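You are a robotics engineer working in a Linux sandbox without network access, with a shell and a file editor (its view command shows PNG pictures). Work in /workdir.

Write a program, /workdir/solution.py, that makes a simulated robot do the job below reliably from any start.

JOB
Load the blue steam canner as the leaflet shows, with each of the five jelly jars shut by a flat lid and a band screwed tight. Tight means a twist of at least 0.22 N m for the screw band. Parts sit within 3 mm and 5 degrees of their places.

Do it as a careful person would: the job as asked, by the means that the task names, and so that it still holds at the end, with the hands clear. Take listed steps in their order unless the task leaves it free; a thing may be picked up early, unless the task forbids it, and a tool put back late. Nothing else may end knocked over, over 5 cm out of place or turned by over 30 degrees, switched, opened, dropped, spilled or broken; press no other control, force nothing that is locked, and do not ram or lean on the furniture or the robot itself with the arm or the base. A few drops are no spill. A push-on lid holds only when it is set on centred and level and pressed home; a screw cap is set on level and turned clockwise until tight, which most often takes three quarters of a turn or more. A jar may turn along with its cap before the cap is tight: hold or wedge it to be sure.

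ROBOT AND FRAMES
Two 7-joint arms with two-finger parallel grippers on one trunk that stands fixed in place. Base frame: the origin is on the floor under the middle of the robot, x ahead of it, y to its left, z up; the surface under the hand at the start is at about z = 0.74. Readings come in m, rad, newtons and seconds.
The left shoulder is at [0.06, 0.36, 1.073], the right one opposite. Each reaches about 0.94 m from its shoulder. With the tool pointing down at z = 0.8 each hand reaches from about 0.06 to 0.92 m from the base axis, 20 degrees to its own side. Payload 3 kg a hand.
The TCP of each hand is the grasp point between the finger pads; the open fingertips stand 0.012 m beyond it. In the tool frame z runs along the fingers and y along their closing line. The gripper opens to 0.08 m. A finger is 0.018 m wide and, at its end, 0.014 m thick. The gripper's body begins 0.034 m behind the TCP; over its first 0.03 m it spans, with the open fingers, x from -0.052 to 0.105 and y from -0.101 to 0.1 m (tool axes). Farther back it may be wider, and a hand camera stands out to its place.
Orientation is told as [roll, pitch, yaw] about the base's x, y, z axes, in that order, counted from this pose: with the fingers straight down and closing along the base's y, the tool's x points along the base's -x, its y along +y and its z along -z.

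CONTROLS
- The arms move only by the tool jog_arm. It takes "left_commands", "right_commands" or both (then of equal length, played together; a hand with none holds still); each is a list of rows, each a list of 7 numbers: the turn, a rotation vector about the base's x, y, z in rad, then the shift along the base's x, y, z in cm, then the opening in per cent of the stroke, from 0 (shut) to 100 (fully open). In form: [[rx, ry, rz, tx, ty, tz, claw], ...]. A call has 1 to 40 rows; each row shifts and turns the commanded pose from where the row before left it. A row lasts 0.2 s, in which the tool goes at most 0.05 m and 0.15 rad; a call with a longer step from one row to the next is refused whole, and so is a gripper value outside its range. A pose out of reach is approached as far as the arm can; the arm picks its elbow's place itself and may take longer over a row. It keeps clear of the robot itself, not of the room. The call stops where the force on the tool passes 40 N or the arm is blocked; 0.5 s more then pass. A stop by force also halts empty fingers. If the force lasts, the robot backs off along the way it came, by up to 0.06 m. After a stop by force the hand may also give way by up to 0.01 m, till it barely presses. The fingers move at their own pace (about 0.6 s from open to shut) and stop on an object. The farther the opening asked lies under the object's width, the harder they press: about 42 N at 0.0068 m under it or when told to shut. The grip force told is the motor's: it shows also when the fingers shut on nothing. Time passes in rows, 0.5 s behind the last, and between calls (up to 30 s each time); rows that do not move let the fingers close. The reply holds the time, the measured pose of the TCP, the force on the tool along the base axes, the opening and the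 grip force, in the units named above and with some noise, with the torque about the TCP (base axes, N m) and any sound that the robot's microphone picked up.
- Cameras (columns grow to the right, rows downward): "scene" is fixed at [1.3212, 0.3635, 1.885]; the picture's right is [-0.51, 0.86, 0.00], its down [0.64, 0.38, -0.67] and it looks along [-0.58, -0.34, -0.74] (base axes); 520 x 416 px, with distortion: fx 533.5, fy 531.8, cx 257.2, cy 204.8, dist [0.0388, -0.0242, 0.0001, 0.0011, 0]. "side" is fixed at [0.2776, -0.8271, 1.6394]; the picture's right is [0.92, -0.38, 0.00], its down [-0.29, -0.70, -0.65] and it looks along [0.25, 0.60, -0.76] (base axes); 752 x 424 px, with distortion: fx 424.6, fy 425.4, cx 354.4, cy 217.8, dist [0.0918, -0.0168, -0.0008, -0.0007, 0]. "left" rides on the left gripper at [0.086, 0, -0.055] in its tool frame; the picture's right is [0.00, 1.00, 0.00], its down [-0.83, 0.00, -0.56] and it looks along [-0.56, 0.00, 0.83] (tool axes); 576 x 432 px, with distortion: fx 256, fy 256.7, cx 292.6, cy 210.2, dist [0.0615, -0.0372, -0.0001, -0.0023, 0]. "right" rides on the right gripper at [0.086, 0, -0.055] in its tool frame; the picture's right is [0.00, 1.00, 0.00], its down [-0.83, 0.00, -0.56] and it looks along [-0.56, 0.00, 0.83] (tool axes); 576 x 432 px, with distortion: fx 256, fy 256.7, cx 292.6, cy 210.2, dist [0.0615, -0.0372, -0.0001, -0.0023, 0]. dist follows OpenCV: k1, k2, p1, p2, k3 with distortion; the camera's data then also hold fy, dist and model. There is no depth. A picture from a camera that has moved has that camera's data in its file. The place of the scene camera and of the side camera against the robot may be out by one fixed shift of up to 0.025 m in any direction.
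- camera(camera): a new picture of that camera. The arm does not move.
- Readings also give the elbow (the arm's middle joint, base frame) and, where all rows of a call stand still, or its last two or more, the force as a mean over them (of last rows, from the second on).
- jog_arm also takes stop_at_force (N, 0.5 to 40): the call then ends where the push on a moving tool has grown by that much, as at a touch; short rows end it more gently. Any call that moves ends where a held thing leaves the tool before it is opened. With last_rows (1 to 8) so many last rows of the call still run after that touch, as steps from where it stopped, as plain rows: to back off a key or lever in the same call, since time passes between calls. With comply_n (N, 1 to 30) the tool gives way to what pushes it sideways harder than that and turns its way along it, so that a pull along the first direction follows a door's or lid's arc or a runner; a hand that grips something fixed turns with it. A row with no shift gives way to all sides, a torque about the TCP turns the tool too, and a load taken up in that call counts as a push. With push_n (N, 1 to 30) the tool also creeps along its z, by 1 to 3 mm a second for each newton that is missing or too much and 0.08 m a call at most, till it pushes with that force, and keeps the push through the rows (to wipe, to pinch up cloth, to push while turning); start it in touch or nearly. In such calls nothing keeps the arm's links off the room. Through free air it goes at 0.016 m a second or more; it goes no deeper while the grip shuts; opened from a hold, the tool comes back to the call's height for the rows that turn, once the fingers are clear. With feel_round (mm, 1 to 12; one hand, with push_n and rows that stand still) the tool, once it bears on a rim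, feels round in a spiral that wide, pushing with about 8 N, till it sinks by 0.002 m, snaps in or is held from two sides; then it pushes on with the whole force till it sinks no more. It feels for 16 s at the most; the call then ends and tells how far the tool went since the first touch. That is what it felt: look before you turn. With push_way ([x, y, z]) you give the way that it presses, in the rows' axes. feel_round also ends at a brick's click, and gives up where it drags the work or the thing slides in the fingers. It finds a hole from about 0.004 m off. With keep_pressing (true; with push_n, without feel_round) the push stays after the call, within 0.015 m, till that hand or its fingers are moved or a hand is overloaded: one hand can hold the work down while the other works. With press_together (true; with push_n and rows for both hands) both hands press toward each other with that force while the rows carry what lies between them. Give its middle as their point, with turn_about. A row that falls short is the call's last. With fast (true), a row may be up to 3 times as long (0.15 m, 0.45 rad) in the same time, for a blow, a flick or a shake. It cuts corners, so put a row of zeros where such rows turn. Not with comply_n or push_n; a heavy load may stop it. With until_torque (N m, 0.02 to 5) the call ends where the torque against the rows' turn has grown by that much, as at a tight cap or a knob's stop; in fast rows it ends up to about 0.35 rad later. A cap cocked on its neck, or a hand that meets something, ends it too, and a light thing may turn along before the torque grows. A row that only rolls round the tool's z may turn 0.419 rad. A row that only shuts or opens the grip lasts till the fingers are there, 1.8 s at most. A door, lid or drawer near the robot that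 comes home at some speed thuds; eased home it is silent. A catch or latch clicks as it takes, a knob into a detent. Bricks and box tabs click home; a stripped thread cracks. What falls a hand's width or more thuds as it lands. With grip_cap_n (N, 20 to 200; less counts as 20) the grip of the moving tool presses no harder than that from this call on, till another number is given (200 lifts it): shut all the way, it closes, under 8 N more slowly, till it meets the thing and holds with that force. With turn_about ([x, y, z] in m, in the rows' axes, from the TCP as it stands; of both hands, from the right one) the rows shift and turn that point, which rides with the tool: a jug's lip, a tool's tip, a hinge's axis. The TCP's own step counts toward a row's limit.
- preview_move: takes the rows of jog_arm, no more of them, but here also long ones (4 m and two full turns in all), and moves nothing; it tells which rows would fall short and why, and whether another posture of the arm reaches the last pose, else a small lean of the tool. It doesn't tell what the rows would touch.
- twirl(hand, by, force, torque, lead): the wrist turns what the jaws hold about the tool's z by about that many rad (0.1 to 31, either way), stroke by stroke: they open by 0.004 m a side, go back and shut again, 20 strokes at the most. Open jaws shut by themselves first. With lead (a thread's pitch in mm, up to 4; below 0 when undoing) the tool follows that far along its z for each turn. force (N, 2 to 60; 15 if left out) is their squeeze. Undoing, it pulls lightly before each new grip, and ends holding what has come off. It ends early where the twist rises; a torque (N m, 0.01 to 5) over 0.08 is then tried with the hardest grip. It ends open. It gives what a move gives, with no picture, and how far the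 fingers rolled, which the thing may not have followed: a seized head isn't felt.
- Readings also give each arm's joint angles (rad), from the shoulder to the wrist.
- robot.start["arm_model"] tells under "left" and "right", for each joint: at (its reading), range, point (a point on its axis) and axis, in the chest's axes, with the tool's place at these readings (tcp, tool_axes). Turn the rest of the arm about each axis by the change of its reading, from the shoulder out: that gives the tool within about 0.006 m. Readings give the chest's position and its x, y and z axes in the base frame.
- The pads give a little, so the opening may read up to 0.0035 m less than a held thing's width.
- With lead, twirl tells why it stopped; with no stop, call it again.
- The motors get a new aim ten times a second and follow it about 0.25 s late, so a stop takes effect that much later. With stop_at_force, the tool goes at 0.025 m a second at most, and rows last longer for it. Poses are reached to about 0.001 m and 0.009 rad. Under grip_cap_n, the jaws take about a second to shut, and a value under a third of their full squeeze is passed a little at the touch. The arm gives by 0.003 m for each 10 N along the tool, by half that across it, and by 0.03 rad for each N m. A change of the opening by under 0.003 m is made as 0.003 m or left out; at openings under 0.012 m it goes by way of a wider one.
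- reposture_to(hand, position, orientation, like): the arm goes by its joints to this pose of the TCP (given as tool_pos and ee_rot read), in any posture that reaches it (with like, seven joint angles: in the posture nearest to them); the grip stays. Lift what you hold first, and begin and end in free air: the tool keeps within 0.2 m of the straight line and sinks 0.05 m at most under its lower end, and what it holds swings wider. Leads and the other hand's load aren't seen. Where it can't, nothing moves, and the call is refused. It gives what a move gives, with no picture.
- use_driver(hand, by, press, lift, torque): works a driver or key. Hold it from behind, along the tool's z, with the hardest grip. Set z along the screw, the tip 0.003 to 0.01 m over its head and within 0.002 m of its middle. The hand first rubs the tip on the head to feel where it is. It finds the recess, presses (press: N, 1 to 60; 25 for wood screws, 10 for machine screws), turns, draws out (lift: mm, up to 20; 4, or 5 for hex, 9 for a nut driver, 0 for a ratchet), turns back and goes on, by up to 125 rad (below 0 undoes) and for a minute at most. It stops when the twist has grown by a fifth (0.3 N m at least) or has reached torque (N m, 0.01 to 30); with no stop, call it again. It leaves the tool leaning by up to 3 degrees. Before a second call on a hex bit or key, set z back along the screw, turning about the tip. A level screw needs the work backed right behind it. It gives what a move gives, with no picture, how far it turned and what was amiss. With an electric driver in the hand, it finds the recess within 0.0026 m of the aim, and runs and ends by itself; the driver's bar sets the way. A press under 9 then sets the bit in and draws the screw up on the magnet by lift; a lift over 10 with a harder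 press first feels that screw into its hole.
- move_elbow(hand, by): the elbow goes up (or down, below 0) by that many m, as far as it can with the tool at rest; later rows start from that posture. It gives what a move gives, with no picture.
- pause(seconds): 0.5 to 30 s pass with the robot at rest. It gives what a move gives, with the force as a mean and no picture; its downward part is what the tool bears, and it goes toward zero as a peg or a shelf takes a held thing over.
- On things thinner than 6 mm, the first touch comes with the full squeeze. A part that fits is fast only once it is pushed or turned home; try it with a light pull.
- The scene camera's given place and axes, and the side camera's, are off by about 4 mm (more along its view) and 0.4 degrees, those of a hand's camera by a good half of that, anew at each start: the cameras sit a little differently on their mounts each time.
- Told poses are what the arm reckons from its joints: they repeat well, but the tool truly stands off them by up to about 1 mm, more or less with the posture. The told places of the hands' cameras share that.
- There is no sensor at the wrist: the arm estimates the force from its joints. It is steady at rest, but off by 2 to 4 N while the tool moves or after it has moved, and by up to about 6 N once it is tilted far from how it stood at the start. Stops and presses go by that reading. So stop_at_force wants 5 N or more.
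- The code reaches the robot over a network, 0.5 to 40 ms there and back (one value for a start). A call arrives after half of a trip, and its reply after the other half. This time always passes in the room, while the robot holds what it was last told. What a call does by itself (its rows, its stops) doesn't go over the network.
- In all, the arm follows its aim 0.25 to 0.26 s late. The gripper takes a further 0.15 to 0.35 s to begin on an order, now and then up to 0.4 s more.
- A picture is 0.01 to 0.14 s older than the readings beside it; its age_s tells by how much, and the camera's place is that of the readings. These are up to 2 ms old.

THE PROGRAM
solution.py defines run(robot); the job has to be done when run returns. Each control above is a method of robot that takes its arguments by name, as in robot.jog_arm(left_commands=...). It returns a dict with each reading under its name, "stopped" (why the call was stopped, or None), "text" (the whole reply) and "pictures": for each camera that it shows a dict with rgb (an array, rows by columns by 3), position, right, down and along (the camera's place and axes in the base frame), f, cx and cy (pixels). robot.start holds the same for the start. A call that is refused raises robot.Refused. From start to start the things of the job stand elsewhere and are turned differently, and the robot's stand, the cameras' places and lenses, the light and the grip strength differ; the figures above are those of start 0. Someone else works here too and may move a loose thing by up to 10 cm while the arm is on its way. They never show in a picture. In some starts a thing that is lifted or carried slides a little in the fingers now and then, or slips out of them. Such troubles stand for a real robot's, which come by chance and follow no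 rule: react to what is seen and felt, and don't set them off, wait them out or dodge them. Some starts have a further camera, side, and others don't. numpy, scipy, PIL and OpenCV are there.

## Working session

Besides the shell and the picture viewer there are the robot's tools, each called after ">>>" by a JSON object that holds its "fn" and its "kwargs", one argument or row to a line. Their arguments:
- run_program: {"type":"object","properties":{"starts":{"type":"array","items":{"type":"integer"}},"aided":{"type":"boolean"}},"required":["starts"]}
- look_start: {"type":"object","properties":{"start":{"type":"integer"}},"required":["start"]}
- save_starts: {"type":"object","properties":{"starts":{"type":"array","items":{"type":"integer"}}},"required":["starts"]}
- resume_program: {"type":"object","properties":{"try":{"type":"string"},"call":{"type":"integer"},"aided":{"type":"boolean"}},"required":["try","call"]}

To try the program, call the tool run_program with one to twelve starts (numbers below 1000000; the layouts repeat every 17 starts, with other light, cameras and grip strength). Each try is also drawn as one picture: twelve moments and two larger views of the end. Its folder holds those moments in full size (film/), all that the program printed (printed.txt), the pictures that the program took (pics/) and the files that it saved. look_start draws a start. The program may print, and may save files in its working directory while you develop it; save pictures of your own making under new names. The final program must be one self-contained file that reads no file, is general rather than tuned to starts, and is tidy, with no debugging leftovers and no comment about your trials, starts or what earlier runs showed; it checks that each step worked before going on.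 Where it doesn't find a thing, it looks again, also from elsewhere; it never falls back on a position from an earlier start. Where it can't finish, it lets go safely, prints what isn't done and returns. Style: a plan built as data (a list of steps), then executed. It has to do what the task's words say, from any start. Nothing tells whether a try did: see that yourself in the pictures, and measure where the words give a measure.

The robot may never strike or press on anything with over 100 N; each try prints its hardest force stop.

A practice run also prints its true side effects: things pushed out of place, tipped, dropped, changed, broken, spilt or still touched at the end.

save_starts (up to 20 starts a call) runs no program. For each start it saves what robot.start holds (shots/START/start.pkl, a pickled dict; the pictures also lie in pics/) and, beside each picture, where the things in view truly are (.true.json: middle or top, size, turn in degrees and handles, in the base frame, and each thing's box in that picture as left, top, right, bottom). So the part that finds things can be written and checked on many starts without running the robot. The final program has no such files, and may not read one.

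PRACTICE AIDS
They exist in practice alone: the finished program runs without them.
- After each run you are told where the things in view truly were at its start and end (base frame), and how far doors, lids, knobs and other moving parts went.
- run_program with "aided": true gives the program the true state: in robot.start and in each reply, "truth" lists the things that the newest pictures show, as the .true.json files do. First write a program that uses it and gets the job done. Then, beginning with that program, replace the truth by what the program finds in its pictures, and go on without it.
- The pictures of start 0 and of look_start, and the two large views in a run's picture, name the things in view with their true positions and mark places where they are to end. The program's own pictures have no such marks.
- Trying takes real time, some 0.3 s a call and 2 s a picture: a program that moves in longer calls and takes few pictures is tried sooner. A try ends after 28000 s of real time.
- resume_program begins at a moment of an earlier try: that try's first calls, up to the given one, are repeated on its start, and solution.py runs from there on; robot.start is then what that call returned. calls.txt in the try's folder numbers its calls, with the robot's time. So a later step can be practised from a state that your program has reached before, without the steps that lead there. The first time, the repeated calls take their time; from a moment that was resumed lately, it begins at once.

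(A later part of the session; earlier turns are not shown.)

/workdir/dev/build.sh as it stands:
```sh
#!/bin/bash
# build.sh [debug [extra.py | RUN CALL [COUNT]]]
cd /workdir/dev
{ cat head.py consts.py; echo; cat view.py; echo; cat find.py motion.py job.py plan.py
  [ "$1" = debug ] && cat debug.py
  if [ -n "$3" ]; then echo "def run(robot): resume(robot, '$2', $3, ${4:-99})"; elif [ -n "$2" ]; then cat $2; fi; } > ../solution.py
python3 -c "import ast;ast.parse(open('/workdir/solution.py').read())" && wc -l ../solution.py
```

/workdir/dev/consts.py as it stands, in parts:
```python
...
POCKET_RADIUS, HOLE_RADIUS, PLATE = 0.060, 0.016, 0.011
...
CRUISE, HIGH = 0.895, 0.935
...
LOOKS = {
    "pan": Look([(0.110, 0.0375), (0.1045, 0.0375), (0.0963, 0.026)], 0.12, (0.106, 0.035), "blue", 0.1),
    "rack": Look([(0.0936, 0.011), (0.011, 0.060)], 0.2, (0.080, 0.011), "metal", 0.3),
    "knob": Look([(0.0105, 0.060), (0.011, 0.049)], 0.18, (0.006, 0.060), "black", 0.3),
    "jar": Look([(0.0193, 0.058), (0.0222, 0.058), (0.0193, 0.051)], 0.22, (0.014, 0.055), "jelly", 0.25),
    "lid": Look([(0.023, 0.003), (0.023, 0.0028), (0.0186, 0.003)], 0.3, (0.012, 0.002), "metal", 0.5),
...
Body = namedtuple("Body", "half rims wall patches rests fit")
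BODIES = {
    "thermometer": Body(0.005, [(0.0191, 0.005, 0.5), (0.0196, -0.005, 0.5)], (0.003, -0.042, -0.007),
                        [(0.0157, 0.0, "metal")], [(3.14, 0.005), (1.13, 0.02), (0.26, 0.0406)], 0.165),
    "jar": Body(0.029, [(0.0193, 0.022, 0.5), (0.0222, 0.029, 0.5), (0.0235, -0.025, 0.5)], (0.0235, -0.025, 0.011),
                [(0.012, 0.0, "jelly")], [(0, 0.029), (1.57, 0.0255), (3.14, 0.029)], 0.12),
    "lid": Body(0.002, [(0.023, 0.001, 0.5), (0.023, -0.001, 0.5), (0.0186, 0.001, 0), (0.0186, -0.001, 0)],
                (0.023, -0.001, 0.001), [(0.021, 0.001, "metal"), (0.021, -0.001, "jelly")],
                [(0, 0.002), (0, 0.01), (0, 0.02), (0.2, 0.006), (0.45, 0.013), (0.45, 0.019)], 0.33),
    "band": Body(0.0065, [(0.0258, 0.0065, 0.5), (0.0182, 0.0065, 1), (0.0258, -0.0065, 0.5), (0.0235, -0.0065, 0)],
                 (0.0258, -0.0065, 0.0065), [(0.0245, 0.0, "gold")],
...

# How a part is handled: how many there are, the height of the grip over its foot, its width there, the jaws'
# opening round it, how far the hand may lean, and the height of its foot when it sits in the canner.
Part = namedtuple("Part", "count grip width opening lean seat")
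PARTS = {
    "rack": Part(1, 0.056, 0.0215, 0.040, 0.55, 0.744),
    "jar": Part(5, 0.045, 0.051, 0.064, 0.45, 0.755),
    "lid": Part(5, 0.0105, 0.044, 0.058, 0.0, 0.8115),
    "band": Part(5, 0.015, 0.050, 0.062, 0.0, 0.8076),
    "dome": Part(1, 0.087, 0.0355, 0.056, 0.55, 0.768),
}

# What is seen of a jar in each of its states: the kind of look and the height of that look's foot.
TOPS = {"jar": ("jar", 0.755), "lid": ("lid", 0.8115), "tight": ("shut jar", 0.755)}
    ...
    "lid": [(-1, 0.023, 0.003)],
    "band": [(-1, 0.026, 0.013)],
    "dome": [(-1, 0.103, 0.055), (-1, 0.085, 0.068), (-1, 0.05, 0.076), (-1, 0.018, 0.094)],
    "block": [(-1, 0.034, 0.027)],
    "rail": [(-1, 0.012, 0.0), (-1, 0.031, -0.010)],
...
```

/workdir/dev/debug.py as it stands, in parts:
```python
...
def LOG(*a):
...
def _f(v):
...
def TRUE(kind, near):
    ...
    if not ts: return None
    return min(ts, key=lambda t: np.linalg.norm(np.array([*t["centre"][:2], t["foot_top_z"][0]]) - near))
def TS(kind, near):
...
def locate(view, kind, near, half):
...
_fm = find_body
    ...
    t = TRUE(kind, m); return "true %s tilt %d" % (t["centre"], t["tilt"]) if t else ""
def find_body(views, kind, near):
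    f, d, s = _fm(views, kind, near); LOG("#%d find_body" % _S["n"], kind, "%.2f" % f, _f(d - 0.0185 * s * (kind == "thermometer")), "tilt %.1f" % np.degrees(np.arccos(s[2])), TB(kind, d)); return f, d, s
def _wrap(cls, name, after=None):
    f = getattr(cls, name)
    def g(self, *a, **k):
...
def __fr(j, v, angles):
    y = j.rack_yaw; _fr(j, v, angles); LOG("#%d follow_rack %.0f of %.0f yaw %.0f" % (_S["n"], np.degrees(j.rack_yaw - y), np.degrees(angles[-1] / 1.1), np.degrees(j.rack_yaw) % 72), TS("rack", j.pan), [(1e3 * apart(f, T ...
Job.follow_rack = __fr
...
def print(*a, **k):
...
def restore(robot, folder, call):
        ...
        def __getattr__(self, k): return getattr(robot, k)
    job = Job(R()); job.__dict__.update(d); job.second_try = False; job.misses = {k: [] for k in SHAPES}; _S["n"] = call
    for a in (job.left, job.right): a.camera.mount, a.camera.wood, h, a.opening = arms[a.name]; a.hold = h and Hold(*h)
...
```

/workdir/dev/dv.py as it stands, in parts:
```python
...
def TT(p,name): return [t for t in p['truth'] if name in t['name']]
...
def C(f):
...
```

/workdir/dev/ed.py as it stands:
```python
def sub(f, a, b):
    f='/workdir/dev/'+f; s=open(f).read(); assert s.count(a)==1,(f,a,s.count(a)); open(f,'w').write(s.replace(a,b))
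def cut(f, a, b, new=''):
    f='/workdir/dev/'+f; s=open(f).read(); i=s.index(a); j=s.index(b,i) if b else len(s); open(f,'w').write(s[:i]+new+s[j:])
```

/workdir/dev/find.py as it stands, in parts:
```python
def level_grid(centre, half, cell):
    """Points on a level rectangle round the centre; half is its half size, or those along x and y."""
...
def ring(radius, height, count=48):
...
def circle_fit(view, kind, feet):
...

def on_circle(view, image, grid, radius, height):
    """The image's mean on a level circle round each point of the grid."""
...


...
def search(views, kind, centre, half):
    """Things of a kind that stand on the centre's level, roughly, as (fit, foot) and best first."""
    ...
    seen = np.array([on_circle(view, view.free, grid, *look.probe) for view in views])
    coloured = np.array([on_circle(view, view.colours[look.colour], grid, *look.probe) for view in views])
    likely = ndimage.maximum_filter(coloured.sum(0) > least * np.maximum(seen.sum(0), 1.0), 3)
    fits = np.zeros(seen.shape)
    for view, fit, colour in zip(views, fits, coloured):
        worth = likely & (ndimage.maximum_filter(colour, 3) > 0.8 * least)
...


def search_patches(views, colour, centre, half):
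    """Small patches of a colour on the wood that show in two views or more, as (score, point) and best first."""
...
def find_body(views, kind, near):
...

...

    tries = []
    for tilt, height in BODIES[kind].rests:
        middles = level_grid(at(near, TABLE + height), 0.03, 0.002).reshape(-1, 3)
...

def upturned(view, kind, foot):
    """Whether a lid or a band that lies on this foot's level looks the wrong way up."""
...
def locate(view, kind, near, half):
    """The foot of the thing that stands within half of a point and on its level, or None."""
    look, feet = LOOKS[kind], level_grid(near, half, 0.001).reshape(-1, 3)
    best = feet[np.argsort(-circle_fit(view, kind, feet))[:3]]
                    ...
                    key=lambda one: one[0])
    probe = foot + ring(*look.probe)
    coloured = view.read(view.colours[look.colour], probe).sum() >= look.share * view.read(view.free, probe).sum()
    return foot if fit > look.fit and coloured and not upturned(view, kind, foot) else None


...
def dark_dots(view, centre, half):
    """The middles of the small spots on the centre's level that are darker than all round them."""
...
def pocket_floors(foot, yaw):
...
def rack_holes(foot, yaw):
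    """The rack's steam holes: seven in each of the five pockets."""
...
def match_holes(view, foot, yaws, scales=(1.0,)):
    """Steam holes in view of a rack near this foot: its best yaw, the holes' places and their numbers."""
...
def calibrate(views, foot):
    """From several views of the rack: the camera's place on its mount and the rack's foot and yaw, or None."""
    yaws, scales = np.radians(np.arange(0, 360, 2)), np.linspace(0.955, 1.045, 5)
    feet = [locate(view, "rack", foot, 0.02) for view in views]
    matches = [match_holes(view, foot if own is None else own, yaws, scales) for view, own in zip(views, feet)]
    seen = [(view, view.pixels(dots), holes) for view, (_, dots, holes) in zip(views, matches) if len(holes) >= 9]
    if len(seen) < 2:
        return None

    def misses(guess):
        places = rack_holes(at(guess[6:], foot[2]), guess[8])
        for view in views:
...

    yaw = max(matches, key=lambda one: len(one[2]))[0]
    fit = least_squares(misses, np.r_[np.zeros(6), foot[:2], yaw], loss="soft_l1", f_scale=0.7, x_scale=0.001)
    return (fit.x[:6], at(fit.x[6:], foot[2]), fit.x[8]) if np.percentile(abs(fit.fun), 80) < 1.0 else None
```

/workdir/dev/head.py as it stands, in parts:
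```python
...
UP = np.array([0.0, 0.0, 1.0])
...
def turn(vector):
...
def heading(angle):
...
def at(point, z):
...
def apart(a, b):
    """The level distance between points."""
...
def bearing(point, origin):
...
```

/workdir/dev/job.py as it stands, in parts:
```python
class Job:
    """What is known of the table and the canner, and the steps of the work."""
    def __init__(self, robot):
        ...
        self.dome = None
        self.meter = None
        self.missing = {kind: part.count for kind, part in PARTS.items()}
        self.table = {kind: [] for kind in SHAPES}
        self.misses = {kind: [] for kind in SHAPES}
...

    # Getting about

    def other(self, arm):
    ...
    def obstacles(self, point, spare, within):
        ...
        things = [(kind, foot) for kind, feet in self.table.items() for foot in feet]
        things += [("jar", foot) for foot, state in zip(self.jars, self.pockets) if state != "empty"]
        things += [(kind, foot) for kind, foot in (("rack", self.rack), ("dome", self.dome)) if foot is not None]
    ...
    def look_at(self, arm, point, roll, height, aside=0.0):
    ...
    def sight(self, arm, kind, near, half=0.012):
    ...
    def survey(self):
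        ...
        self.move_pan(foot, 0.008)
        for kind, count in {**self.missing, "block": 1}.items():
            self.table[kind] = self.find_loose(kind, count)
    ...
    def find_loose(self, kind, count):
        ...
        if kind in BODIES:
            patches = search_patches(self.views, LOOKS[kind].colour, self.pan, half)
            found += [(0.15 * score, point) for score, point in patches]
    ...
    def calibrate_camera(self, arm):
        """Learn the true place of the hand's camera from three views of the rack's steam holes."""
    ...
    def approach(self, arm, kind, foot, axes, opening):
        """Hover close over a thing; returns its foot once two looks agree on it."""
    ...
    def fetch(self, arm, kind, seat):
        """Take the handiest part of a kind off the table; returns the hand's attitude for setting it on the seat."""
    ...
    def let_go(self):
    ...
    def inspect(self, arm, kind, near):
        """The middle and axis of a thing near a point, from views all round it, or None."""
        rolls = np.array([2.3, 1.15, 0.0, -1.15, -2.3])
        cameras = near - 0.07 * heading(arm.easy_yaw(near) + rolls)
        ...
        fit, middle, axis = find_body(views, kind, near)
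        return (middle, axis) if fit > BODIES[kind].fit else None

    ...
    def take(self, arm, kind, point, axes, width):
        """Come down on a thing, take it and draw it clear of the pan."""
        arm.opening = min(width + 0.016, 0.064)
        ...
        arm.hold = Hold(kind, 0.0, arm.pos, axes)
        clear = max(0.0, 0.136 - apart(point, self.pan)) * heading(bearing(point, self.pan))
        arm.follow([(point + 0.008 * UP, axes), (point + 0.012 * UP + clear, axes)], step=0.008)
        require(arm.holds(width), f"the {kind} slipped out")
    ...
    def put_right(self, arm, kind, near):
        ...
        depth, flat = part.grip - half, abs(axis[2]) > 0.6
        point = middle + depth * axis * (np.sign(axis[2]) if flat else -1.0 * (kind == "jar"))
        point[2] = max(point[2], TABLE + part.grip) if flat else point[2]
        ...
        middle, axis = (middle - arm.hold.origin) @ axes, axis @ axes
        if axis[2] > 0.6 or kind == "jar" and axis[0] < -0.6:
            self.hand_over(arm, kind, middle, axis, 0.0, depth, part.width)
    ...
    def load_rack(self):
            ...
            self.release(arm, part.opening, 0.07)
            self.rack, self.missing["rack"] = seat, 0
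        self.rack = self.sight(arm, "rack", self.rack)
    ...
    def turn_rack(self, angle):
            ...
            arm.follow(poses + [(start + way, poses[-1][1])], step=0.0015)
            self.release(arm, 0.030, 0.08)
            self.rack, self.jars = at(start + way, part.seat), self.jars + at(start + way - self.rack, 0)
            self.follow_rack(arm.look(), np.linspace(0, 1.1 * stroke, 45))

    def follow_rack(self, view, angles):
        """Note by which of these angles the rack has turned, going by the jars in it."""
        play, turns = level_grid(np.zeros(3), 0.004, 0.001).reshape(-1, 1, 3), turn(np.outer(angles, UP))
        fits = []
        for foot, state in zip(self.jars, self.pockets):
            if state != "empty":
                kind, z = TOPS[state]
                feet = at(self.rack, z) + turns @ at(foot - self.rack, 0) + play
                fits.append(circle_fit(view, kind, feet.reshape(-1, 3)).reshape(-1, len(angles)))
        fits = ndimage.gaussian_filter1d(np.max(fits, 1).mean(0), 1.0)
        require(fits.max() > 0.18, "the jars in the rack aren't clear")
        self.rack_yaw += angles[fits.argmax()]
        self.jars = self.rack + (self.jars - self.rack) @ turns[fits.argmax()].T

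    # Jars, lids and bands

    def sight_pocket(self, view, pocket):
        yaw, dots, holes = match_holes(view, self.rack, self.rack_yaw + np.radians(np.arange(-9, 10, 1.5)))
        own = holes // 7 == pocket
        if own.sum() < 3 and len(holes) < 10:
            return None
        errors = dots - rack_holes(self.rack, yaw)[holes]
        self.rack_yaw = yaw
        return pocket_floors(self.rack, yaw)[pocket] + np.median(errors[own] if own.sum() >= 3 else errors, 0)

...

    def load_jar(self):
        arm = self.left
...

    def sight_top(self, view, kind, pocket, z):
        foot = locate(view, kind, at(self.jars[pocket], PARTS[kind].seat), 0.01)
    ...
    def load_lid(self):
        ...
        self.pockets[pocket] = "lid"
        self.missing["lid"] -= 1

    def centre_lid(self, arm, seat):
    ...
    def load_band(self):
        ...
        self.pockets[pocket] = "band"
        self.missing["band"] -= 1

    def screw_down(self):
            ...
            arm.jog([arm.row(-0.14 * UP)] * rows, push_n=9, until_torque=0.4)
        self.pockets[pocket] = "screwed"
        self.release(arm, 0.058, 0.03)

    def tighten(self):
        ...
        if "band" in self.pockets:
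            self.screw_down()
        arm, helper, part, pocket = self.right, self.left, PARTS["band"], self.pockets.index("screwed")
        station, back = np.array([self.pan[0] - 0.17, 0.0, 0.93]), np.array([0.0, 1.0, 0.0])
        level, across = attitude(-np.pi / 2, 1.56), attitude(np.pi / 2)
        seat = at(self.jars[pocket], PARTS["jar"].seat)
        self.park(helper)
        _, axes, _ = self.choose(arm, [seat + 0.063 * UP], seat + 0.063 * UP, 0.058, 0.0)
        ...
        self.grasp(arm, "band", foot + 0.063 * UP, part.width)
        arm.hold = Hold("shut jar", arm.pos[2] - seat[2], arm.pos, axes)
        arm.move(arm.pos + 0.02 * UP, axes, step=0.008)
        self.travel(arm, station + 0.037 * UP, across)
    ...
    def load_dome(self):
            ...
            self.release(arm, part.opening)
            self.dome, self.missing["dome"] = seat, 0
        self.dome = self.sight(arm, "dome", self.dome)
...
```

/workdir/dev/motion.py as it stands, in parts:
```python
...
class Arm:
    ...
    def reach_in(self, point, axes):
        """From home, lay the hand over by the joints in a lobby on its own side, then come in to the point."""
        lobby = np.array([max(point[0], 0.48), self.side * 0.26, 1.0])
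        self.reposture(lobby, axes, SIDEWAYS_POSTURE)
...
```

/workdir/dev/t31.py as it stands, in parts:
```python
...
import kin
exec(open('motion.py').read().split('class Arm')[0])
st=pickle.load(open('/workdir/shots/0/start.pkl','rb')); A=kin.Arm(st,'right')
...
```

View /workdir/v/a.png

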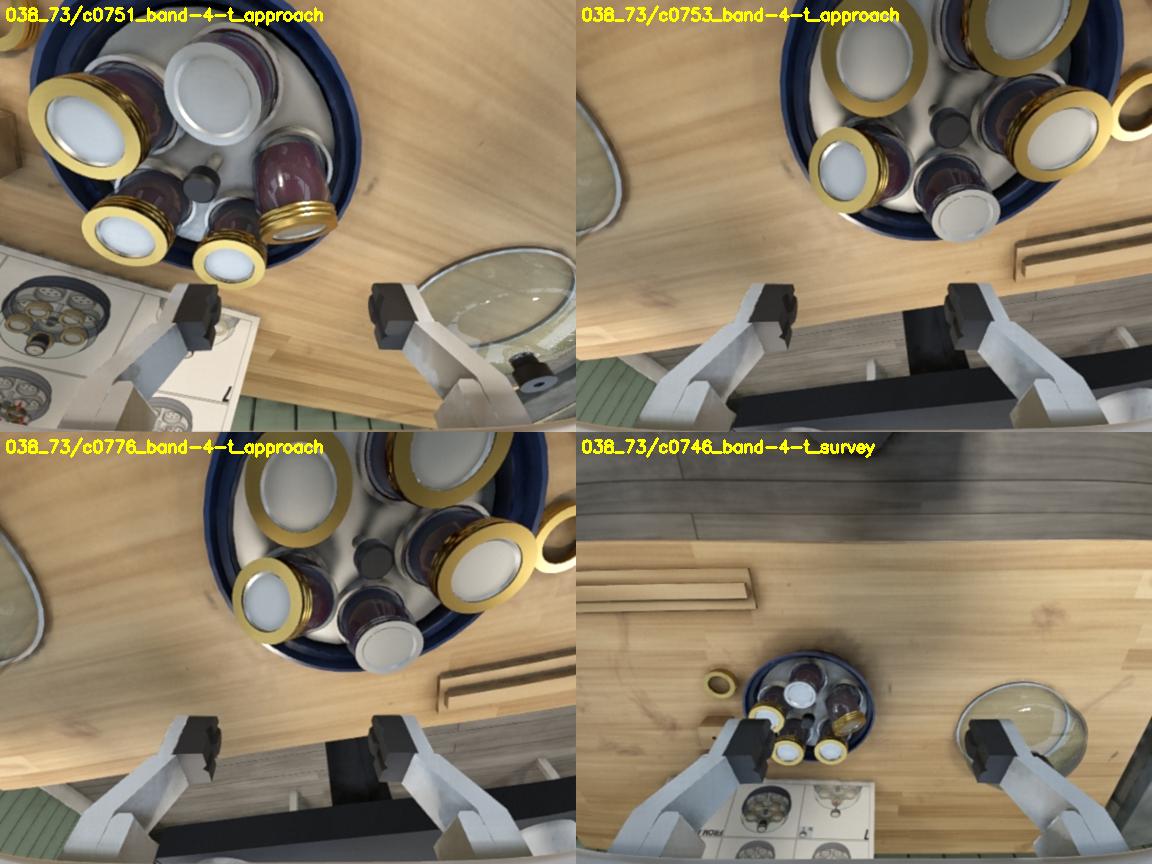

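```bash
cd /workdir/dev; cat > t32.py <<'EOF'
import glob,re,pickle,numpy as np
for f in sorted(glob.glob('/workdir/runs/0[0-9][0-9]_*/log.txt')):
    if '037_' in f or '026_' in f: continue
    L=open(f).read().split('\n'); g=None; pan=None
    for i,l in enumerate(L):
        m=re.search(r'sight_round \[\w+ pan.*-> \[ *([-\d.]+) +([-\d.]+)',l)
        if m: pan=np.array([float(m[1]),float(m[2])])
        m=re.search(r'^ *([\d.]+) #\d+ grasp \[\w+ ([a-z ]+) \[ *([-\d.]+) +([-\d.]+) +([-\d.]+)',l)
        if m: g=(float(m[1]),m[2],np.array([float(m[k]) for k in (3,4,5)]))
        m=re.search(r'^ *([\d.]+) +#(\d+) \w+ jog_arm.*?\[ *([-\d.]+) +([-\d.]+) +([-\d.]+) *\] yaw.*held thing left',l)
        if m and g and pan is not None:
            p=np.array([float(m[k]) for k in (3,4,5)]); step=[x for x in L[:i] if 'STEP' in x][-1].split(None,3)[3]
            print(f.split('/')[3],'#'+m[2],step[:14].ljust(14),'up %.3f across %.3f from pan %.3f'%(p[2]-g[2][2],np.linalg.norm(p[:2]-g[2][:2]),np.linalg.norm(p[:2]-pan)),'thud' if 'SOUND' in L[i+1] else '')
EOF
python3 t32.py
```

```text
033_start55 #283 lid 5 on its j up 0.099 across 0.001 from pan 0.355 
033_start57 #268 lid 2 on its j up 0.098 across 0.421 from pan 0.061 
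033_start57 #622 band 3 tight   up 0.132 across 0.001 from pan 0.061 
033_start61 #185 lid 2 on its j up 0.099 across 0.277 from pan 0.059 
033_start63 #834 thermometer in up 0.147 across 0.001 from pan 0.255 
033_start63 #961 thermometer in up 0.180 across 0.000 from pan 0.243 
038_start68 #64 jar 1 into the up 0.079 across 0.001 from pan 0.539 
038_start73 #729 band 4 tight   up 0.148 across 0.077 from pan 0.090 thud
038_start79 #865 thermometer in up 0.147 across 0.001 from pan 0.147 
038_start79 #914 thermometer in up 0.114 across 0.000 from pan 0.150 
038_start83 #39 rack into the  up 0.100 across 0.036 from pan 0.377 
038_start83 #977 dome on the pa up 0.108 across 0.053 from pan 0.387 
```

```bash
cd /workdir/dev; cp job.py job_v7.py; cp find.py find_v7.py; cp consts.py consts_v7.py; cat > /tmp/e2.py <<'EOF'
import sys; sys.path.insert(0, '/workdir/dev')
from ed import *
# consts
sub('consts.py', '''    "jar": Body(0.029, [(0.0193, 0.022, 0.5), (0.0222, 0.029, 0.5), (0.0235, -0.025, 0.5)], (0.0235, -0.025, 0.011),
                [(0.012, 0.0, "jelly")], [(0, 0.029), (1.57, 0.0255), (3.14, 0.029)], 0.12),
''', '''    "jar": Body(0.029, [(0.0193, 0.022, 0.5), (0.0222, 0.029, 0.5), (0.0235, -0.025, 0.5)], (0.0235, -0.025, 0.011),
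                [(0.012, 0.0, "jelly")], [(0, 0.029), (1.57, 0.0255), (3.14, 0.029)], 0.12),
    "shut jar": Body(0.029, [(0.0258, 0.032, 0.5), (0.0182, 0.032, 0), (0.0258, 0.019, 0.5), (0.0235, -0.025, 0.5)],
                     (0.0235, -0.025, 0.011), [(0.012, 0.0, "jelly"), (0.022, 0.032, "gold")],
                     [(0, 0.029), (1.57, 0.0255), (3.14, 0.032)], 0.12),
''')
sub('consts.py', '''
# How a part is handled: how many there are, the height of the grip over its foot, its width there, the jaws'
# opening round it, how far the hand may lean, and the height of its foot when it sits in the canner.
Part = namedtuple("Part", "count grip width opening lean seat")
PARTS = {
    "rack": Part(1, 0.056, 0.0215, 0.040, 0.55, 0.744),
    "jar": Part(5, 0.045, 0.051, 0.064, 0.45, 0.755),
    "lid": Part(5, 0.0105, 0.044, 0.058, 0.0, 0.8115),
    "band": Part(5, 0.015, 0.050, 0.062, 0.0, 0.8076),
    "dome": Part(1, 0.087, 0.0355, 0.056, 0.55, 0.768),
}
''', '''RESTS_IN_RACK = [(0.2, 0.048), (0.4, 0.051), (0.6, 0.052), (0.8, 0.053), (1.1, 0.054), (1.4, 0.054), (3.14, 0.046)]

# How a part is handled: the height of the grip over its foot, its width there, the jaws' opening round it,
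# how far the hand may lean, and the height of its foot when it sits in the canner.
Part = namedtuple("Part", "grip width opening lean seat")
PARTS = {
    "rack": Part(0.056, 0.0215, 0.040, 0.55, 0.744),
    "jar": Part(0.045, 0.051, 0.064, 0.45, 0.755),
    "lid": Part(0.0105, 0.044, 0.058, 0.0, 0.8115),
    "band": Part(0.015, 0.050, 0.062, 0.0, 0.8076),
    "shut jar": Part(0.050, 0.051, 0.062, 0.2, 0.755),
    "dome": Part(0.087, 0.0355, 0.056, 0.55, 0.768),
}
''')
sub('consts.py', '''    "band": [(-1, 0.026, 0.013)],
''', '''    "band": [(-1, 0.026, 0.013)],
    "shut jar": [(-1, 0.026, 0.061)],
''')
# find
sub('find.py', '''def on_circle(view''', '''def coloured(view, kind, feet):
    """Whether things on these feet would show enough of their colour."""
    look = LOOKS[kind]
    probes = feet[..., None, :] + ring(*look.probe)
    return view.read(view.colours[look.colour], probes).sum(-1) >= look.share * view.read(view.free, probes).sum(-1)


def on_circle(view''')
sub('find.py', '''    coloured = np.array([on_circle(view, view.colours[look.colour], grid, *look.probe) for view in views])
    likely = ndimage.maximum_filter(coloured.sum(0) >''', '''    colours = np.array([on_circle(view, view.colours[look.colour], grid, *look.probe) for view in views])
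    likely = ndimage.maximum_filter(colours.sum(0) >''')
sub('find.py', 'zip(views, fits, coloured)', 'zip(views, fits, colours)')
sub('find.py', '''    probe = foot + ring(*look.probe)
    coloured = view.read(view.colours[look.colour], probe).sum() >= look.share * view.read(view.free, probe).sum()
    return foot if fit > look.fit and coloured and not upturned(view, kind, foot) else None
''', '''    return foot if fit > LOOKS[kind].fit and coloured(view, kind, foot) and not upturned(view, kind, foot) else None
''')
sub('find.py', 'look, feet = LOOKS[kind], level_grid(near, half, 0.001).reshape(-1, 3)', 'feet = level_grid(near, half, 0.001).reshape(-1, 3)')
sub('find.py', '''def find_body(views, kind, near):
    """The fit, middle and axis of a thing near a point, tried in each way that it can rest."""
''', '''def find_body(views, kind, near, rests):
    """The fit, middle and axis of a thing near a point, tried in each of these ways to rest."""
''')
sub('find.py', 'for tilt, height in BODIES[kind].rests:', 'for tilt, height in rests:')
sub('find.py', '''    yaws, scales = np.radians(np.arange(0, 360, 2)), np.linspace(0.955, 1.045, 5)
    feet = [locate(view, "rack", foot, 0.02) for view in views]
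    matches = [match_holes(view, foot if own is None else own, yaws, scales) for view, own in zip(views, feet)]
''', '''    feet = [locate(view, "rack", foot, 0.02) for view in views]
    feet, scales = [foot if own is None else own for own in feet], np.linspace(0.955, 1.045, 5)
    yaw = 0.0
    for spread in (180, 4):
        yaws = yaw + np.radians(np.arange(-spread, spread + 1, 2))
        matches = [match_holes(view, own, yaws, scales) for view, own in zip(views, feet)]
        yaw = max(matches, key=lambda one: len(one[2]))[0]
''')
sub('find.py', '''    yaw = max(matches, key=lambda one: len(one[2]))[0]
    fit = least''', '''    fit = least''')
# motion
sub('motion.py', 'max(point[0], 0.48)', 'max(point[0], 0.56)')
# job
sub('job.py', '''        self.meter = None
        self.missing = {kind: part.count for kind, part in PARTS.items()}
''', '')
sub('job.py', '''    # Getting about
''', '''    def missing(self):
        """How many things of each kind are still outside the canner."""
        jars, lids, bands = np.cumsum([self.pockets.count(state) for state in ("empty", "jar", "lid")])
        return {"rack": int(self.rack is None), "jar": jars, "lid": lids, "band": bands,
                "shut jar": self.pockets.count("lifted"), "dome": int(self.dome is None), "block": 1}

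    # Getting about
''')
sub('job.py', 'in zip(self.jars, self.pockets) if state != "empty"]', 'in zip(self.jars, self.pockets) if state not in ("empty", "lifted")]')
sub('job.py', '{**self.missing, "block": 1}.items()', 'self.missing().items()')
sub('job.py', 'search_patches(self.views, LOOKS[kind].colour, self.pan, half)', 'search_patches(self.views, BODIES[kind].patches[0][2], self.pan, half)')
sub('job.py', 'self.rack, self.missing["rack"] = seat, 0', 'self.rack = seat')
sub('job.py', 'self.dome, self.missing["dome"] = seat, 0', 'self.dome = seat')
sub('job.py', '''        self.missing["lid"] -= 1
''', '')
sub('job.py', '''        self.missing["band"] -= 1
''', '')
cut('job.py', '''        rolls = np.array([2.3, 1.15''', '''        return (middle, axis) if''', '''        rolls, in_rack = np.array([2.3, 1.15, 0.0, -1.15, -2.3]), apart(near, self.pan) < 0.09
        cameras = near - 0.07 * heading(arm.easy_yaw(near) + rolls)
        rolls = rolls if in_rack else rolls[apart(cameras, self.pan) > 0.11][:4]
        views = [self.look_at(arm, near, roll, CRUISE if self.dome is None else HIGH) for roll in rolls]
        fit, middle, axis = find_body(views, kind, near, RESTS_IN_RACK if in_rack else BODIES[kind].rests)
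''')
sub('job.py', '''        """Come down on a thing, take it and draw it clear of the pan."""''', '''        """Come down on a thing, take it and draw it out from under the pan's rim."""''')
sub('job.py', '''        clear = max(0.0, 0.136 - apart(point, self.pan)) * heading(bearing(point, self.pan))
''', '''        clear = (point[2] < 0.78) * max(0.0, 0.136 - apart(point, self.pan)) * heading(bearing(point, self.pan))
''')
sub('job.py', '-1.0 * (kind == "jar"))', '-1.0 * ("jar" in kind))')
sub('job.py', 'or kind == "jar" and axis[0]', 'or "jar" in kind and axis[0]')
cut('job.py', '''            self.release(arm, 0.030, 0.08)
''', '''    # Jars, lids and bands''', '''            self.rack, self.jars = at(start + way, part.seat), self.jars + at(start + way - self.rack, 0)
            self.note_turn(stroke)
            self.release(arm, 0.030, 0.08)
            self.follow_rack(arm.look(), np.linspace(-stroke, 0.1 * stroke, 45))

    def note_turn(self, angle):
        self.rack_yaw += angle
        self.jars = self.rack + (self.jars - self.rack) @ turn(angle * UP).T

    def follow_rack(self, view, angles):
        """Note by which of these angles the rack is turned from where it should be, going by the jars in it."""
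        play, turns = level_grid(np.zeros(3), 0.004, 0.001).reshape(-1, 1, 3), turn(np.outer(angles, UP))
        fits = []
        for foot, state in zip(self.jars, self.pockets):
            if state != "empty":
                kind, z = TOPS[state]
                feet = (at(self.rack, z) + turns @ at(foot - self.rack, 0) + play).reshape(-1, 3)
                fits.append((circle_fit(view, kind, feet) * coloured(view, kind, feet)).reshape(-1, len(angles)))
        fits = ndimage.gaussian_filter1d(np.max(fits, 1).mean(0), 1.0)
        require(fits.max() > 0.18, "the jars in the rack aren't clear")
        self.note_turn(angles[fits.argmax()])

''')
sub('job.py', '''        self.rack_yaw = yaw
        return pocket_floors''', '''        self.rack_yaw = yaw if len(holes) >= 10 else self.rack_yaw
        return pocket_floors''')
cut('job.py', '''    def load_jar(self):''', '''    def sight_top''', '''    def seat_jar(self, arm, kind, pocket):
        """Bring a jar into a pocket; one that has fallen there and leans is taken out first."""
        seat = pocket_floors(self.rack, self.rack_yaw)[pocket]
        if not self.got_there(arm, kind, seat):
            if self.dropped_in_pan:
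                require(not self.put_right(arm, kind, seat), f"the {kind} lay askew in the rack and is taken out")
                self.dropped_in_pan = False
            axes = self.fetch(arm, kind, seat)
            seat = self.lower(arm, seat, axes, 0.1, 0.012, lambda view: self.sight_pocket(view, pocket))
            self.release(arm, PARTS[kind].opening)
        self.dropped_in_pan = True
        self.jars[pocket] = self.sight(arm, kind, seat)
        require(apart(self.jars[pocket], seat) < 0.004, f"the {kind} isn't in its pocket")
        self.dropped_in_pan = False

    def load_jar(self):
        pocket = self.serve(self.left, "empty", 0.835)
        self.seat_jar(self.left, "jar", pocket)
        self.pockets[pocket] = "jar"

''')
EOF
python3 /tmp/e2.py; grep -n "missing\|self.meter" job.py debug.py; cat xdrop.py
```

```text
job.py:19:    def missing(self):
job.py:150:        for kind, count in self.missing().items():
_fetch = Job.fetch; _D = {"n": 0}; _rng = np.random.default_rng(SEED)
def __fetch(j, arm, kind, seat):
    place = _fetch(j, arm, kind, seat)
    if kind in KINDS and _D.setdefault(kind, 0) < 5 and _D["n"]:
        _D["n"] = 0; _D[kind] += 1
        way = unit(at(seat - arm.pos, 0)) * _rng.uniform(-0.06, 0.06) ; way = way if way @ (seat - arm.pos) > 0 else 0 * way
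        arm.move(at(arm.pos, 0.885)); arm.move(arm.pos + way, arm.axes @ turn([0, _rng.uniform(-0.9, 0.9) * (kind != "jar"), 0]))
        arm.grip(0.075); arm.hold = None; p = arm.pos; arm.call("pause", seconds=2); arm.look()
        LOG("DROPPED", kind, _f(p), [(t["centre"], t["tilt"]) for t in j.left.readings["truth"] if _N[kind] in t["name"] and t["centre"][2] < 0.8 and (t["tilt"] > 2 or t["centre"][2] < 0.758)])
        raise Trouble("dropped")
    return place
Job.fetch = __fetch
def run(robot):
    name, job = restore(robot, FOLDER, CALL); plan = make_plan(job); i = [s.name for s in plan].index(name)
    for s in plan[i:]:
        if "tight" in s.name: job.pockets = ["tight" if x == "screwed" else x for x in job.pockets]; continue
        if "middle" in s.name: break
        _D["n"] = 1
        if not carry_out(robot, job, s):
            if s.name.startswith("lid"): job.pockets[job.pockets.index("jar")] = "lid"; job.missing["lid"] -= 1
            else: break
    job.let_go()
```

```bash
cd /workdir/dev; cat > /tmp/e3.py <<'EOF'
import sys; sys.path.insert(0, '/workdir/dev')
from ed import *
cut('job.py', '''    def seat_jar(self''', '''    def load_jar(self''', '''    def seat_jar(self, arm, kind, pocket):
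        """Bring a jar into a pocket; one that has fallen there and leans is taken out first."""
        seat = pocket_floors(self.rack, self.rack_yaw)[pocket]
        if not self.got_there(arm, kind, seat):
            require(not (self.second_try and self.put_right(arm, kind, seat)), f"the {kind} leaned and is taken out")
            axes = self.fetch(arm, kind, seat)
            seat = self.lower(arm, seat, axes, 0.1, 0.012, lambda view: self.sight_pocket(view, pocket))
            self.release(arm, PARTS[kind].opening)
        self.jars[pocket] = self.sight(arm, kind, seat)
        require(apart(self.jars[pocket], seat) < 0.004, f"the {kind} isn't in its pocket")

''')
sub('job.py', '''            self.screw_down()
        arm, helper,''', '''            self.screw_down()
        if "lifted" in self.pockets:
            pocket = self.pockets.index("lifted")
            self.seat_jar(self.right, "shut jar", pocket)
            self.pockets[pocket] = "screwed"
        arm, helper,''')
sub('job.py', '''        arm.hold = Hold("shut jar", arm.pos[2] - seat[2], arm.pos, axes)
''', '''        arm.hold, self.pockets[pocket] = Hold("shut jar", arm.pos[2] - seat[2], arm.pos, axes), "lifted"
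''')
sub('job.py', '''        self.pockets[pocket] = "screwed"
        tight = self.twist''', '''        self.pockets[pocket] = "lifted"
        tight = self.twist''')
sub('debug.py', '''def find_body(views, kind, near):
    f, d, s = _fm(views, kind, near);''', '''def find_body(views, kind, near, rests):
    f, d, s = _fm(views, kind, near, rests);''')
sub('debug.py', '''job.second_try = False;''', '''job.second_try = False; job.__dict__.pop("missing", 0); job.table.setdefault("shut jar", []);''')
sub('debug.py', '''np.degrees(angles[-1] / 1.1)''', '''np.degrees(-angles[0])''')
EOF
python3 /tmp/e3.py; ./build.sh debug; awk 'length>120 {print FILENAME": "FNR": "length}' head.py consts.py view.py find.py motion.py job.py plan.py; cat > t33.py <<'EOF'
from dv import *
import time,collections
# calibrations of run 038 again
for r in sorted(glob.glob('/workdir/runs/038*')):
    r=os.path.basename(r); fs=sorted(glob.glob(f'/workdir/runs/{r}/c*calibrate_camera.pkl')); out=[]
    for i in range(0,len(fs),3):
        P=[C(f) for f in fs[i:i+3]]; t=TT(P[0][0],'rack')[0]; foot=np.array([*t['centre'][:2],t['foot_top_z'][0]])+[.001,.001,0]
        for p,v in P: v.remount(np.zeros(6))
        f=calibrate([v for p,v in P],foot)
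        out.append('%s %s'%(P[0][0]['hand'][0],f and ((1e3*(f[1][:2]-t['centre'][:2])).round(1),round((np.degrees(f[2])-t['yaw']+18+180)%360-180),(f[0][:3]*1e3).round(1))))
    print(r,' | '.join(out).replace('array','').replace('  ',' '))
P=[C(f) for f in sorted(glob.glob('/workdir/runs/038_start73/c07[5-7]*approach.pkl'))]
t=time.time(); print(find_body([v for p,v in P],'shut jar',np.array([.7389,.0168,.755]),RESTS_IN_RACK),time.time()-t)
EOF
python3 t33.py
```

```text
1528 ../solution.py
038_start55 r (([-0.5, -0. ]), 1, ([ 1., -2., -1.])) | l (([-0.5, 0.3]), 0, ([-0.4, -1.4, 4.7]))
038_start68 r (([0.5, 0.4]), 0, ([ 2.2, -0.3, 2.1])) | l (([ 0.6, -0.4]), 0, ([-0.6, 0. , 1.1]))
038_start71 r (([0.5, 0.1]), 0, ([ 0.9, 1.5, -5. ])) | l (([ 0.2, -0.1]), 0, ([0.3, 2.8, 2.1]))
038_start73 r (([-0.8, -0.4]), 0, ([-0.9, 0.2, 1. ])) | l (([0.1, 0.6]), 0, ([-0.5, -2.3, -2.6]))
038_start74 r (([1.5, 0.6]), 0, ([-0.2, 1.9, -0. ])) | l None | l None | l (([-0.1, -0.4]), 0, ([ 0.3, -2. , 3.3]))
038_start75 r (([1.1, 0.6]), 0, ([ 0. , -1.4, -0.3])) | l (([0.1, 1.8]), 0, ([-2.4, 3.1, -2.1]))
038_start76 r (([ 0.3, -0.5]), -1, ([-0.5, 0.8, 1.4])) | l (([-0.4, -0.7]), 0, ([ 0.9, -0.8, 3.2]))
038_start78 r (([-0.4, -0.7]), 0, ([-1. , -2.5, -2.3])) | l (([ 0.5, -0. ]), 1, ([-2.1, -0.5, -1.2]))
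038_start79 r (([-0.3, -1.4]), 0, ([ 1.3, 1.8, -3.7])) | l (([-0.5, 0.3]), 0, ([ 0.3, 0.8, -2.3]))
038_start82 r (([-0.2, -0.3]), -1, ([ 0.8, -1.4, 0.9])) | l (([-0.9, 0. ]), 0, ([-0.7, -0.6, -3. ]))
038_start83 r (([ 0.6, -0.8]), 0, ([-0.1, 1.8, 0.8])) | l (([-0.4, -0.2]), 0, ([ 0.2, 0.9, -2.8]))
038_start84 r (([-0.8, 1.2]), 0, ([-2.4, 0.4, 0.8])) | l (([-1.4, -0.3]), 0, ([-0.3, -2.2, 2.3]))
(np.float64(0.4871181805564995), array([0.7434 , 0.0178 , 0.79225]), array([0.45693654, 0.39952139, 0.79472741])) 11.57236933708191
```

```bash
cd /workdir/dev; cat > t34.py <<'EOF'
from dv import *
fs=sorted(glob.glob('/workdir/runs/038_start74/c*calibrate_camera.pkl'))[3:6]
P=[C(f) for f in fs]; foot=np.array([.8122,-.0907,.744]); scales=np.linspace(0.955, 1.045, 5)
for p,v in P:
    v.remount(np.zeros(6)); own=locate(v,'rack',foot,.02)
    for f in (own,foot):
        y,d,h=match_holes(v,f,np.radians(np.arange(0,360,2)),scales); print(v.origin.round(3),f.round(4),np.degrees(y),len(h),len(dark_dots(v,f+PLATE*UP,.1)),(np.median(d-rack_holes(foot,y)[h],0)*1e3).round(1), np.bincount(h//7,minlength=5))
EOF
python3 t34.py
```

```text
[ 0.672 -0.1    0.935] [ 0.8152 -0.0921  0.744 ] 294.0 31 39 [ 2.1 -1.8  0. ] [7 3 7 7 7]
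[ 0.672 -0.1    0.935] [ 0.8122 -0.0907  0.744 ] 294.0 31 37 [ 2.1 -1.8  0. ] [7 3 7 7 7]
[0.717 0.036 0.935] [ 0.8042 -0.0842  0.744 ] 294.0 16 34 [-12.    9.9   0. ] [1 3 4 4 4]
[0.717 0.036 0.935] [ 0.8122 -0.0907  0.744 ] 294.0 30 34 [-1.1 -2.4  0. ] [3 6 7 7 7]
[ 0.823 -0.064  0.935] [ 0.8109 -0.0919  0.744 ] 294.0 20 20 [-1.8  0.1  0. ] [0 0 6 7 7]
[ 0.823 -0.064  0.935] [ 0.8122 -0.0907  0.744 ] 294.0 20 20 [-1.8  0.1  0. ] [0 0 6 7 7]
```

```bash
cd /workdir/dev; cat > /tmp/e4.py <<'EOF'
import sys; sys.path.insert(0, '/workdir/dev')
from ed import *
cut('find.py', '''    feet = [locate(view, "rack", foot, 0.02) for view in views]''', '''    seen = [(view''', '''
    def best_match(view):
        feet = [one for one in (foot, locate(view, "rack", foot, 0.02)) if one is not None]
        yaws, scales = np.radians(np.arange(0, 360, 2)), np.linspace(0.955, 1.045, 5)
        return max((match_holes(view, one, yaws, scales) for one in feet), key=lambda one: len(one[2]))

    matches = [best_match(view) for view in views]
''')
sub('find.py', '''    fit = least''', '''    yaw = max(matches, key=lambda one: len(one[2]))[0]
    fit = least''')
EOF
python3 /tmp/e4.py; sed -n '/^def calibrate/,$p' find.py; python3 t33.py | grep -c None
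cat > xdrop2.py <<'EOF'
_rng = np.random.default_rng(SEED); _D = {"n": 0}
_travel = Job.travel
def __travel(j, arm, point, axes):
    if arm.hold and arm.hold.kind == "shut jar" and _D["n"] and point[2] > 0.96:
        _D["n"] = 0; how = _D["how"]
        if how == "table":
            _travel(j, arm, point, axes); arm.move(arm.pos - 0.04 * UP, axes @ turn([0, _rng.uniform(-1.0, 1.0), 0]))
        else:
            arm.move(at(arm.pos, 0.90) + _rng.uniform(0.004, 0.011) * heading(_rng.uniform(0, 6.28)), arm.axes @ turn([0, _rng.uniform(-0.2, 0.2), 0]))
        arm.grip(0.075); arm.hold = None; p = arm.pos; arm.call("pause", seconds=3); arm.look()
        LOG("DROPPED", how, _f(p), [(t["centre"], t["tilt"]) for t in j.left.readings["truth"] if "jelly" in t["name"] and (t["tilt"] > 2 or abs(t["centre"][2] - 0.784) > 0.002)])
        raise Trouble("dropped")
    return _travel(j, arm, point, axes)
Job.travel = __travel
Job.twist = lambda j, a, p: True
def run(robot):
    name, job = restore(robot, FOLDER, CALL); plan = make_plan(job); i = [s.name for s in plan].index(name); hows = list(HOWS)
    for s in plan[i:]:
        if "middle" in s.name: break
        if "tight" in s.name: _D["n"], _D["how"] = 1, hows.pop(0)
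        if not carry_out(robot, job, s): break
    job.let_go()
EOF
grep STEP /workdir/runs/038_start76/log.txt | grep "band 1"; grep STEP /workdir/runs/038_start84/log.txt | tail -1;  grep STEP /workdir/runs/038_start75/log.txt | tail -1;  grep STEP /workdir/runs/038_start73/log.txt | tail -1
```

```text
def calibrate(views, foot):
    """From several views of the rack: the camera's place on its mount and the rack's foot and yaw, or None."""

    def best_match(view):
        feet = [one for one in (foot, locate(view, "rack", foot, 0.02)) if one is not None]
        yaws, scales = np.radians(np.arange(0, 360, 2)), np.linspace(0.955, 1.045, 5)
        return max((match_holes(view, one, yaws, scales) for one in feet), key=lambda one: len(one[2]))

    matches = [best_match(view) for view in views]
    seen = [(view, view.pixels(dots), holes) for view, (_, dots, holes) in zip(views, matches) if len(holes) >= 9]
    if len(seen) < 2:
        return None

    def misses(guess):
        places = rack_holes(at(guess[6:], foot[2]), guess[8])
        for view in views:
            view.remount(guess[:6])
        errors = [(view.pixels(places[holes]) - uv).ravel() for view, uv, holes in seen]
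        return np.concatenate(errors + [guess[:3] / 0.006, guess[3:6] / 0.008])

    yaw = max(matches, key=lambda one: len(one[2]))[0]
    fit = least_squares(misses, np.r_[np.zeros(6), foot[:2], yaw], loss="soft_l1", f_scale=0.7, x_scale=0.001)
    return (fit.x[:6], at(fit.x[6:], foot[2]), fit.x[8]) if np.percentile(abs(fit.fun), 80) < 1.0 else None
0
 447.2 STEP #273 band 1 on its jar
 473.4 STEP #289 band 1 screwed down
 508.4 STEP #298 band 1 tight
1550.1 STEP #951 thermometer into the dome
1450.9 STEP #949 thermometer into the dome
1194.8 STEP #718 band 4 tight
```

```bash
cd /workdir/dev; ./build.sh debug 038_start84 951
```

```text
1530 ../solution.py
```

>>> {"fn": "resume_program", "kwargs": {
  "try": "038_start84",
  "call": 951,
  "aided": true
}}

```text
start 84: the program ran to its end; ended at 1695 s after 69 calls; force stops 0; side effects: none; picture: runs/040_start84/film.png
truly, at the start (base frame, m): canner pan middle [0.583, -0.022, 0.759], turned -88.0 degrees; jar rack middle [0.653, -0.452, 0.771], turned 178.0 degrees; small jelly jar middle [0.539, 0.27, 0.769], turned 28.0 degrees; flat sealing lid middle [0.401, -0.131, 0.76], turned -89.0 degrees; small jelly jar middle [0.411, 0.297, 0.769], turned -147.0 degrees; flat sealing lid middle [0.402, -0.194, 0.76], turned -89.0 degrees; small jelly jar middle [0.407, 0.165, 0.769], turned -88.0 degrees; flat sealing lid middle [0.404, -0.257, 0.76], turned -89.0 degrees; small jelly jar middle [0.395, -0.022, 0.769], turned 62.0 degrees; flat sealing lid middle [0.405, -0.32, 0.76], turned -89.0 degrees; small jelly jar middle [0.639, 0.156, 0.769], turned -93.0 degrees; flat sealing lid middle [0.406, -0.383, 0.76], turned -89.0 degrees; glass canner dome middle [0.717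, 0.355, 0.787], turned -15.0 degrees; dial thermometer middle [0.739, -0.298, 0.763], turned -176.0 degrees; screw band middle [0.495, -0.18, 0.746], turned -90.0 degrees; screw band middle [0.512, -0.248, 0.746], turned -90.0 degrees
truly, at the end (base frame, m): canner pan middle [0.583, -0.021, 0.759], turned -88.0 degrees; jar rack middle [0.582, -0.02, 0.775], turned -144.0 degrees; small jelly jar middle [0.583, -0.08, 0.784], turned -42.0 degrees; flat sealing lid middle [0.64, -0.037, 0.813], turned -103.0 degrees; small jelly jar middle [0.64, -0.037, 0.784], turned 165.0 degrees; flat sealing lid middle [0.547, 0.03, 0.813], turned -116.0 degrees; small jelly jar middle [0.547, 0.03, 0.784], turned -133.0 degrees; flat sealing lid middle [0.583, -0.08, 0.813], turned -113.0 degrees; small jelly jar middle [0.526, -0.038, 0.784], turned 106.0 degrees; flat sealing lid middle [0.526, -0.038, 0.813], turned -180.0 degrees; small jelly jar middle [0.618, 0.028, 0.784], turned -154.0 degrees; flat sealing lid middle [0.618, 0.028, 0.813], turned -103.0 degrees; glass canner dome middle [0.582, -0.02, 0.815], turned -52.0 degrees; dial thermometer middle [0.582, -0.02, 0.849], turned 89.0 degrees; screw band middle [0.64, -0.037, 0.81], turned -167.0 degrees; screw band middle [0.618, 0.028, 0.81], turned -113.0 degrees
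resumed: True
```

```bash
cd /workdir/dev; ./lg 040_start84 975 1100 190 | head -30;  sed -e "s/FOLDER/'038_start76'/; s/CALL/298/; s/SEED/1/; s/HOWS/('table','pocket','table','pocket','pocket')/" xdrop2.py > x4.py; ./build.sh debug x4.py
```

```text
1611.2 #978 grasp [right thermometer [ 0.7377 -0.2962 0.775 ] 0.0060] -> at [ 0.7384 -0.2965 0.7745] w 0.0061 true [0.739, -0.297] z0.740 yaw -176 tilt 179
1622.9 #981 right reposture [ 0.56 -0.26 1. ] [-0.1 0.4 -0.1 2.2 1.5 1.9 -2.6] 
1629.0 #983 left reposture [0.56 0.26 1. ] [-0.1 0.4 -0.1 2.2 1.5 1.9 -2.6] 
1638.2 #989 gauge [0.0122 0. 0.0274] [0.4063 0. 0.9137] -> [ 0.0121 -0. 0.0269] [ 0.4457 -0.0505 0.8938] [ 0.4115 -0.0188 1.0044] tilt 104.6 true [0.413, -0.019, 1.004] tilt 102
1644.0 #993 grasp [left thermometer [0.4125 0.002 0.9991] 0.0392] -> at [0.4119 0.0013 0.9986] w 0.0388 true [0.413, -0.019] z0.977 yaw -63 tilt 103
1645.5 #994 set_aside [left thermometer 0.0450 0.0000] -> [[0.4023 0.135 0.785 ] A(-2.27,-0.00)]
1654.5 #1000 gauge [-0.0007 0.0005 0.0025] [ 0.0396 0.0468 -0.9981] -> [-0.0009 0.0005 0.0028] [ 0.0103 -0.0179 -0.9998] [ 0.4127 -0.0192 1.0041] tilt 102.9 true [0.413, -0.019, 1.004] tilt 
1661.6 #1002 right reposture [ 0.42 -0.42 1.05] [-0.1 -0.5 -0.1 2.7 -0. 1. -0.1] 
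1671.1 #1005 left reposture [0.42 0.42 1.05] [-0.1 -0.6 -0.1 2.7 -0.1 1. -0.1] 
1676.2 #1008 locate dome [ 0.5818 -0.0206] moved [-0.2 -0.4] fit 0.50 err [-1.2 -0.6] z0.768 tilt 0
1683.8 #1012 left {f6} [ 0.5816 -0.0202 0.8706] yaw -1.47 F [-0.6 0.8 0.6] T [-0.05 -0.01 0.26] w 0.0388 touch16
1687.3 #1016 locate dial [ 0.5815 -0.0182] moved [-0.3 2.4] fit 0.50 err [-0.5 1.8] z0.826 tilt 0
1687.3 #1016 insert_meter [left [-0.0009 0.0005 0.0028] [ 0.0103 -0.0179 -0.9998]] -> true [0.582, -0.02, 0.849] tilt 0
1695.2 PRINT #1020 resumed: True 
1551 ../solution.py
```

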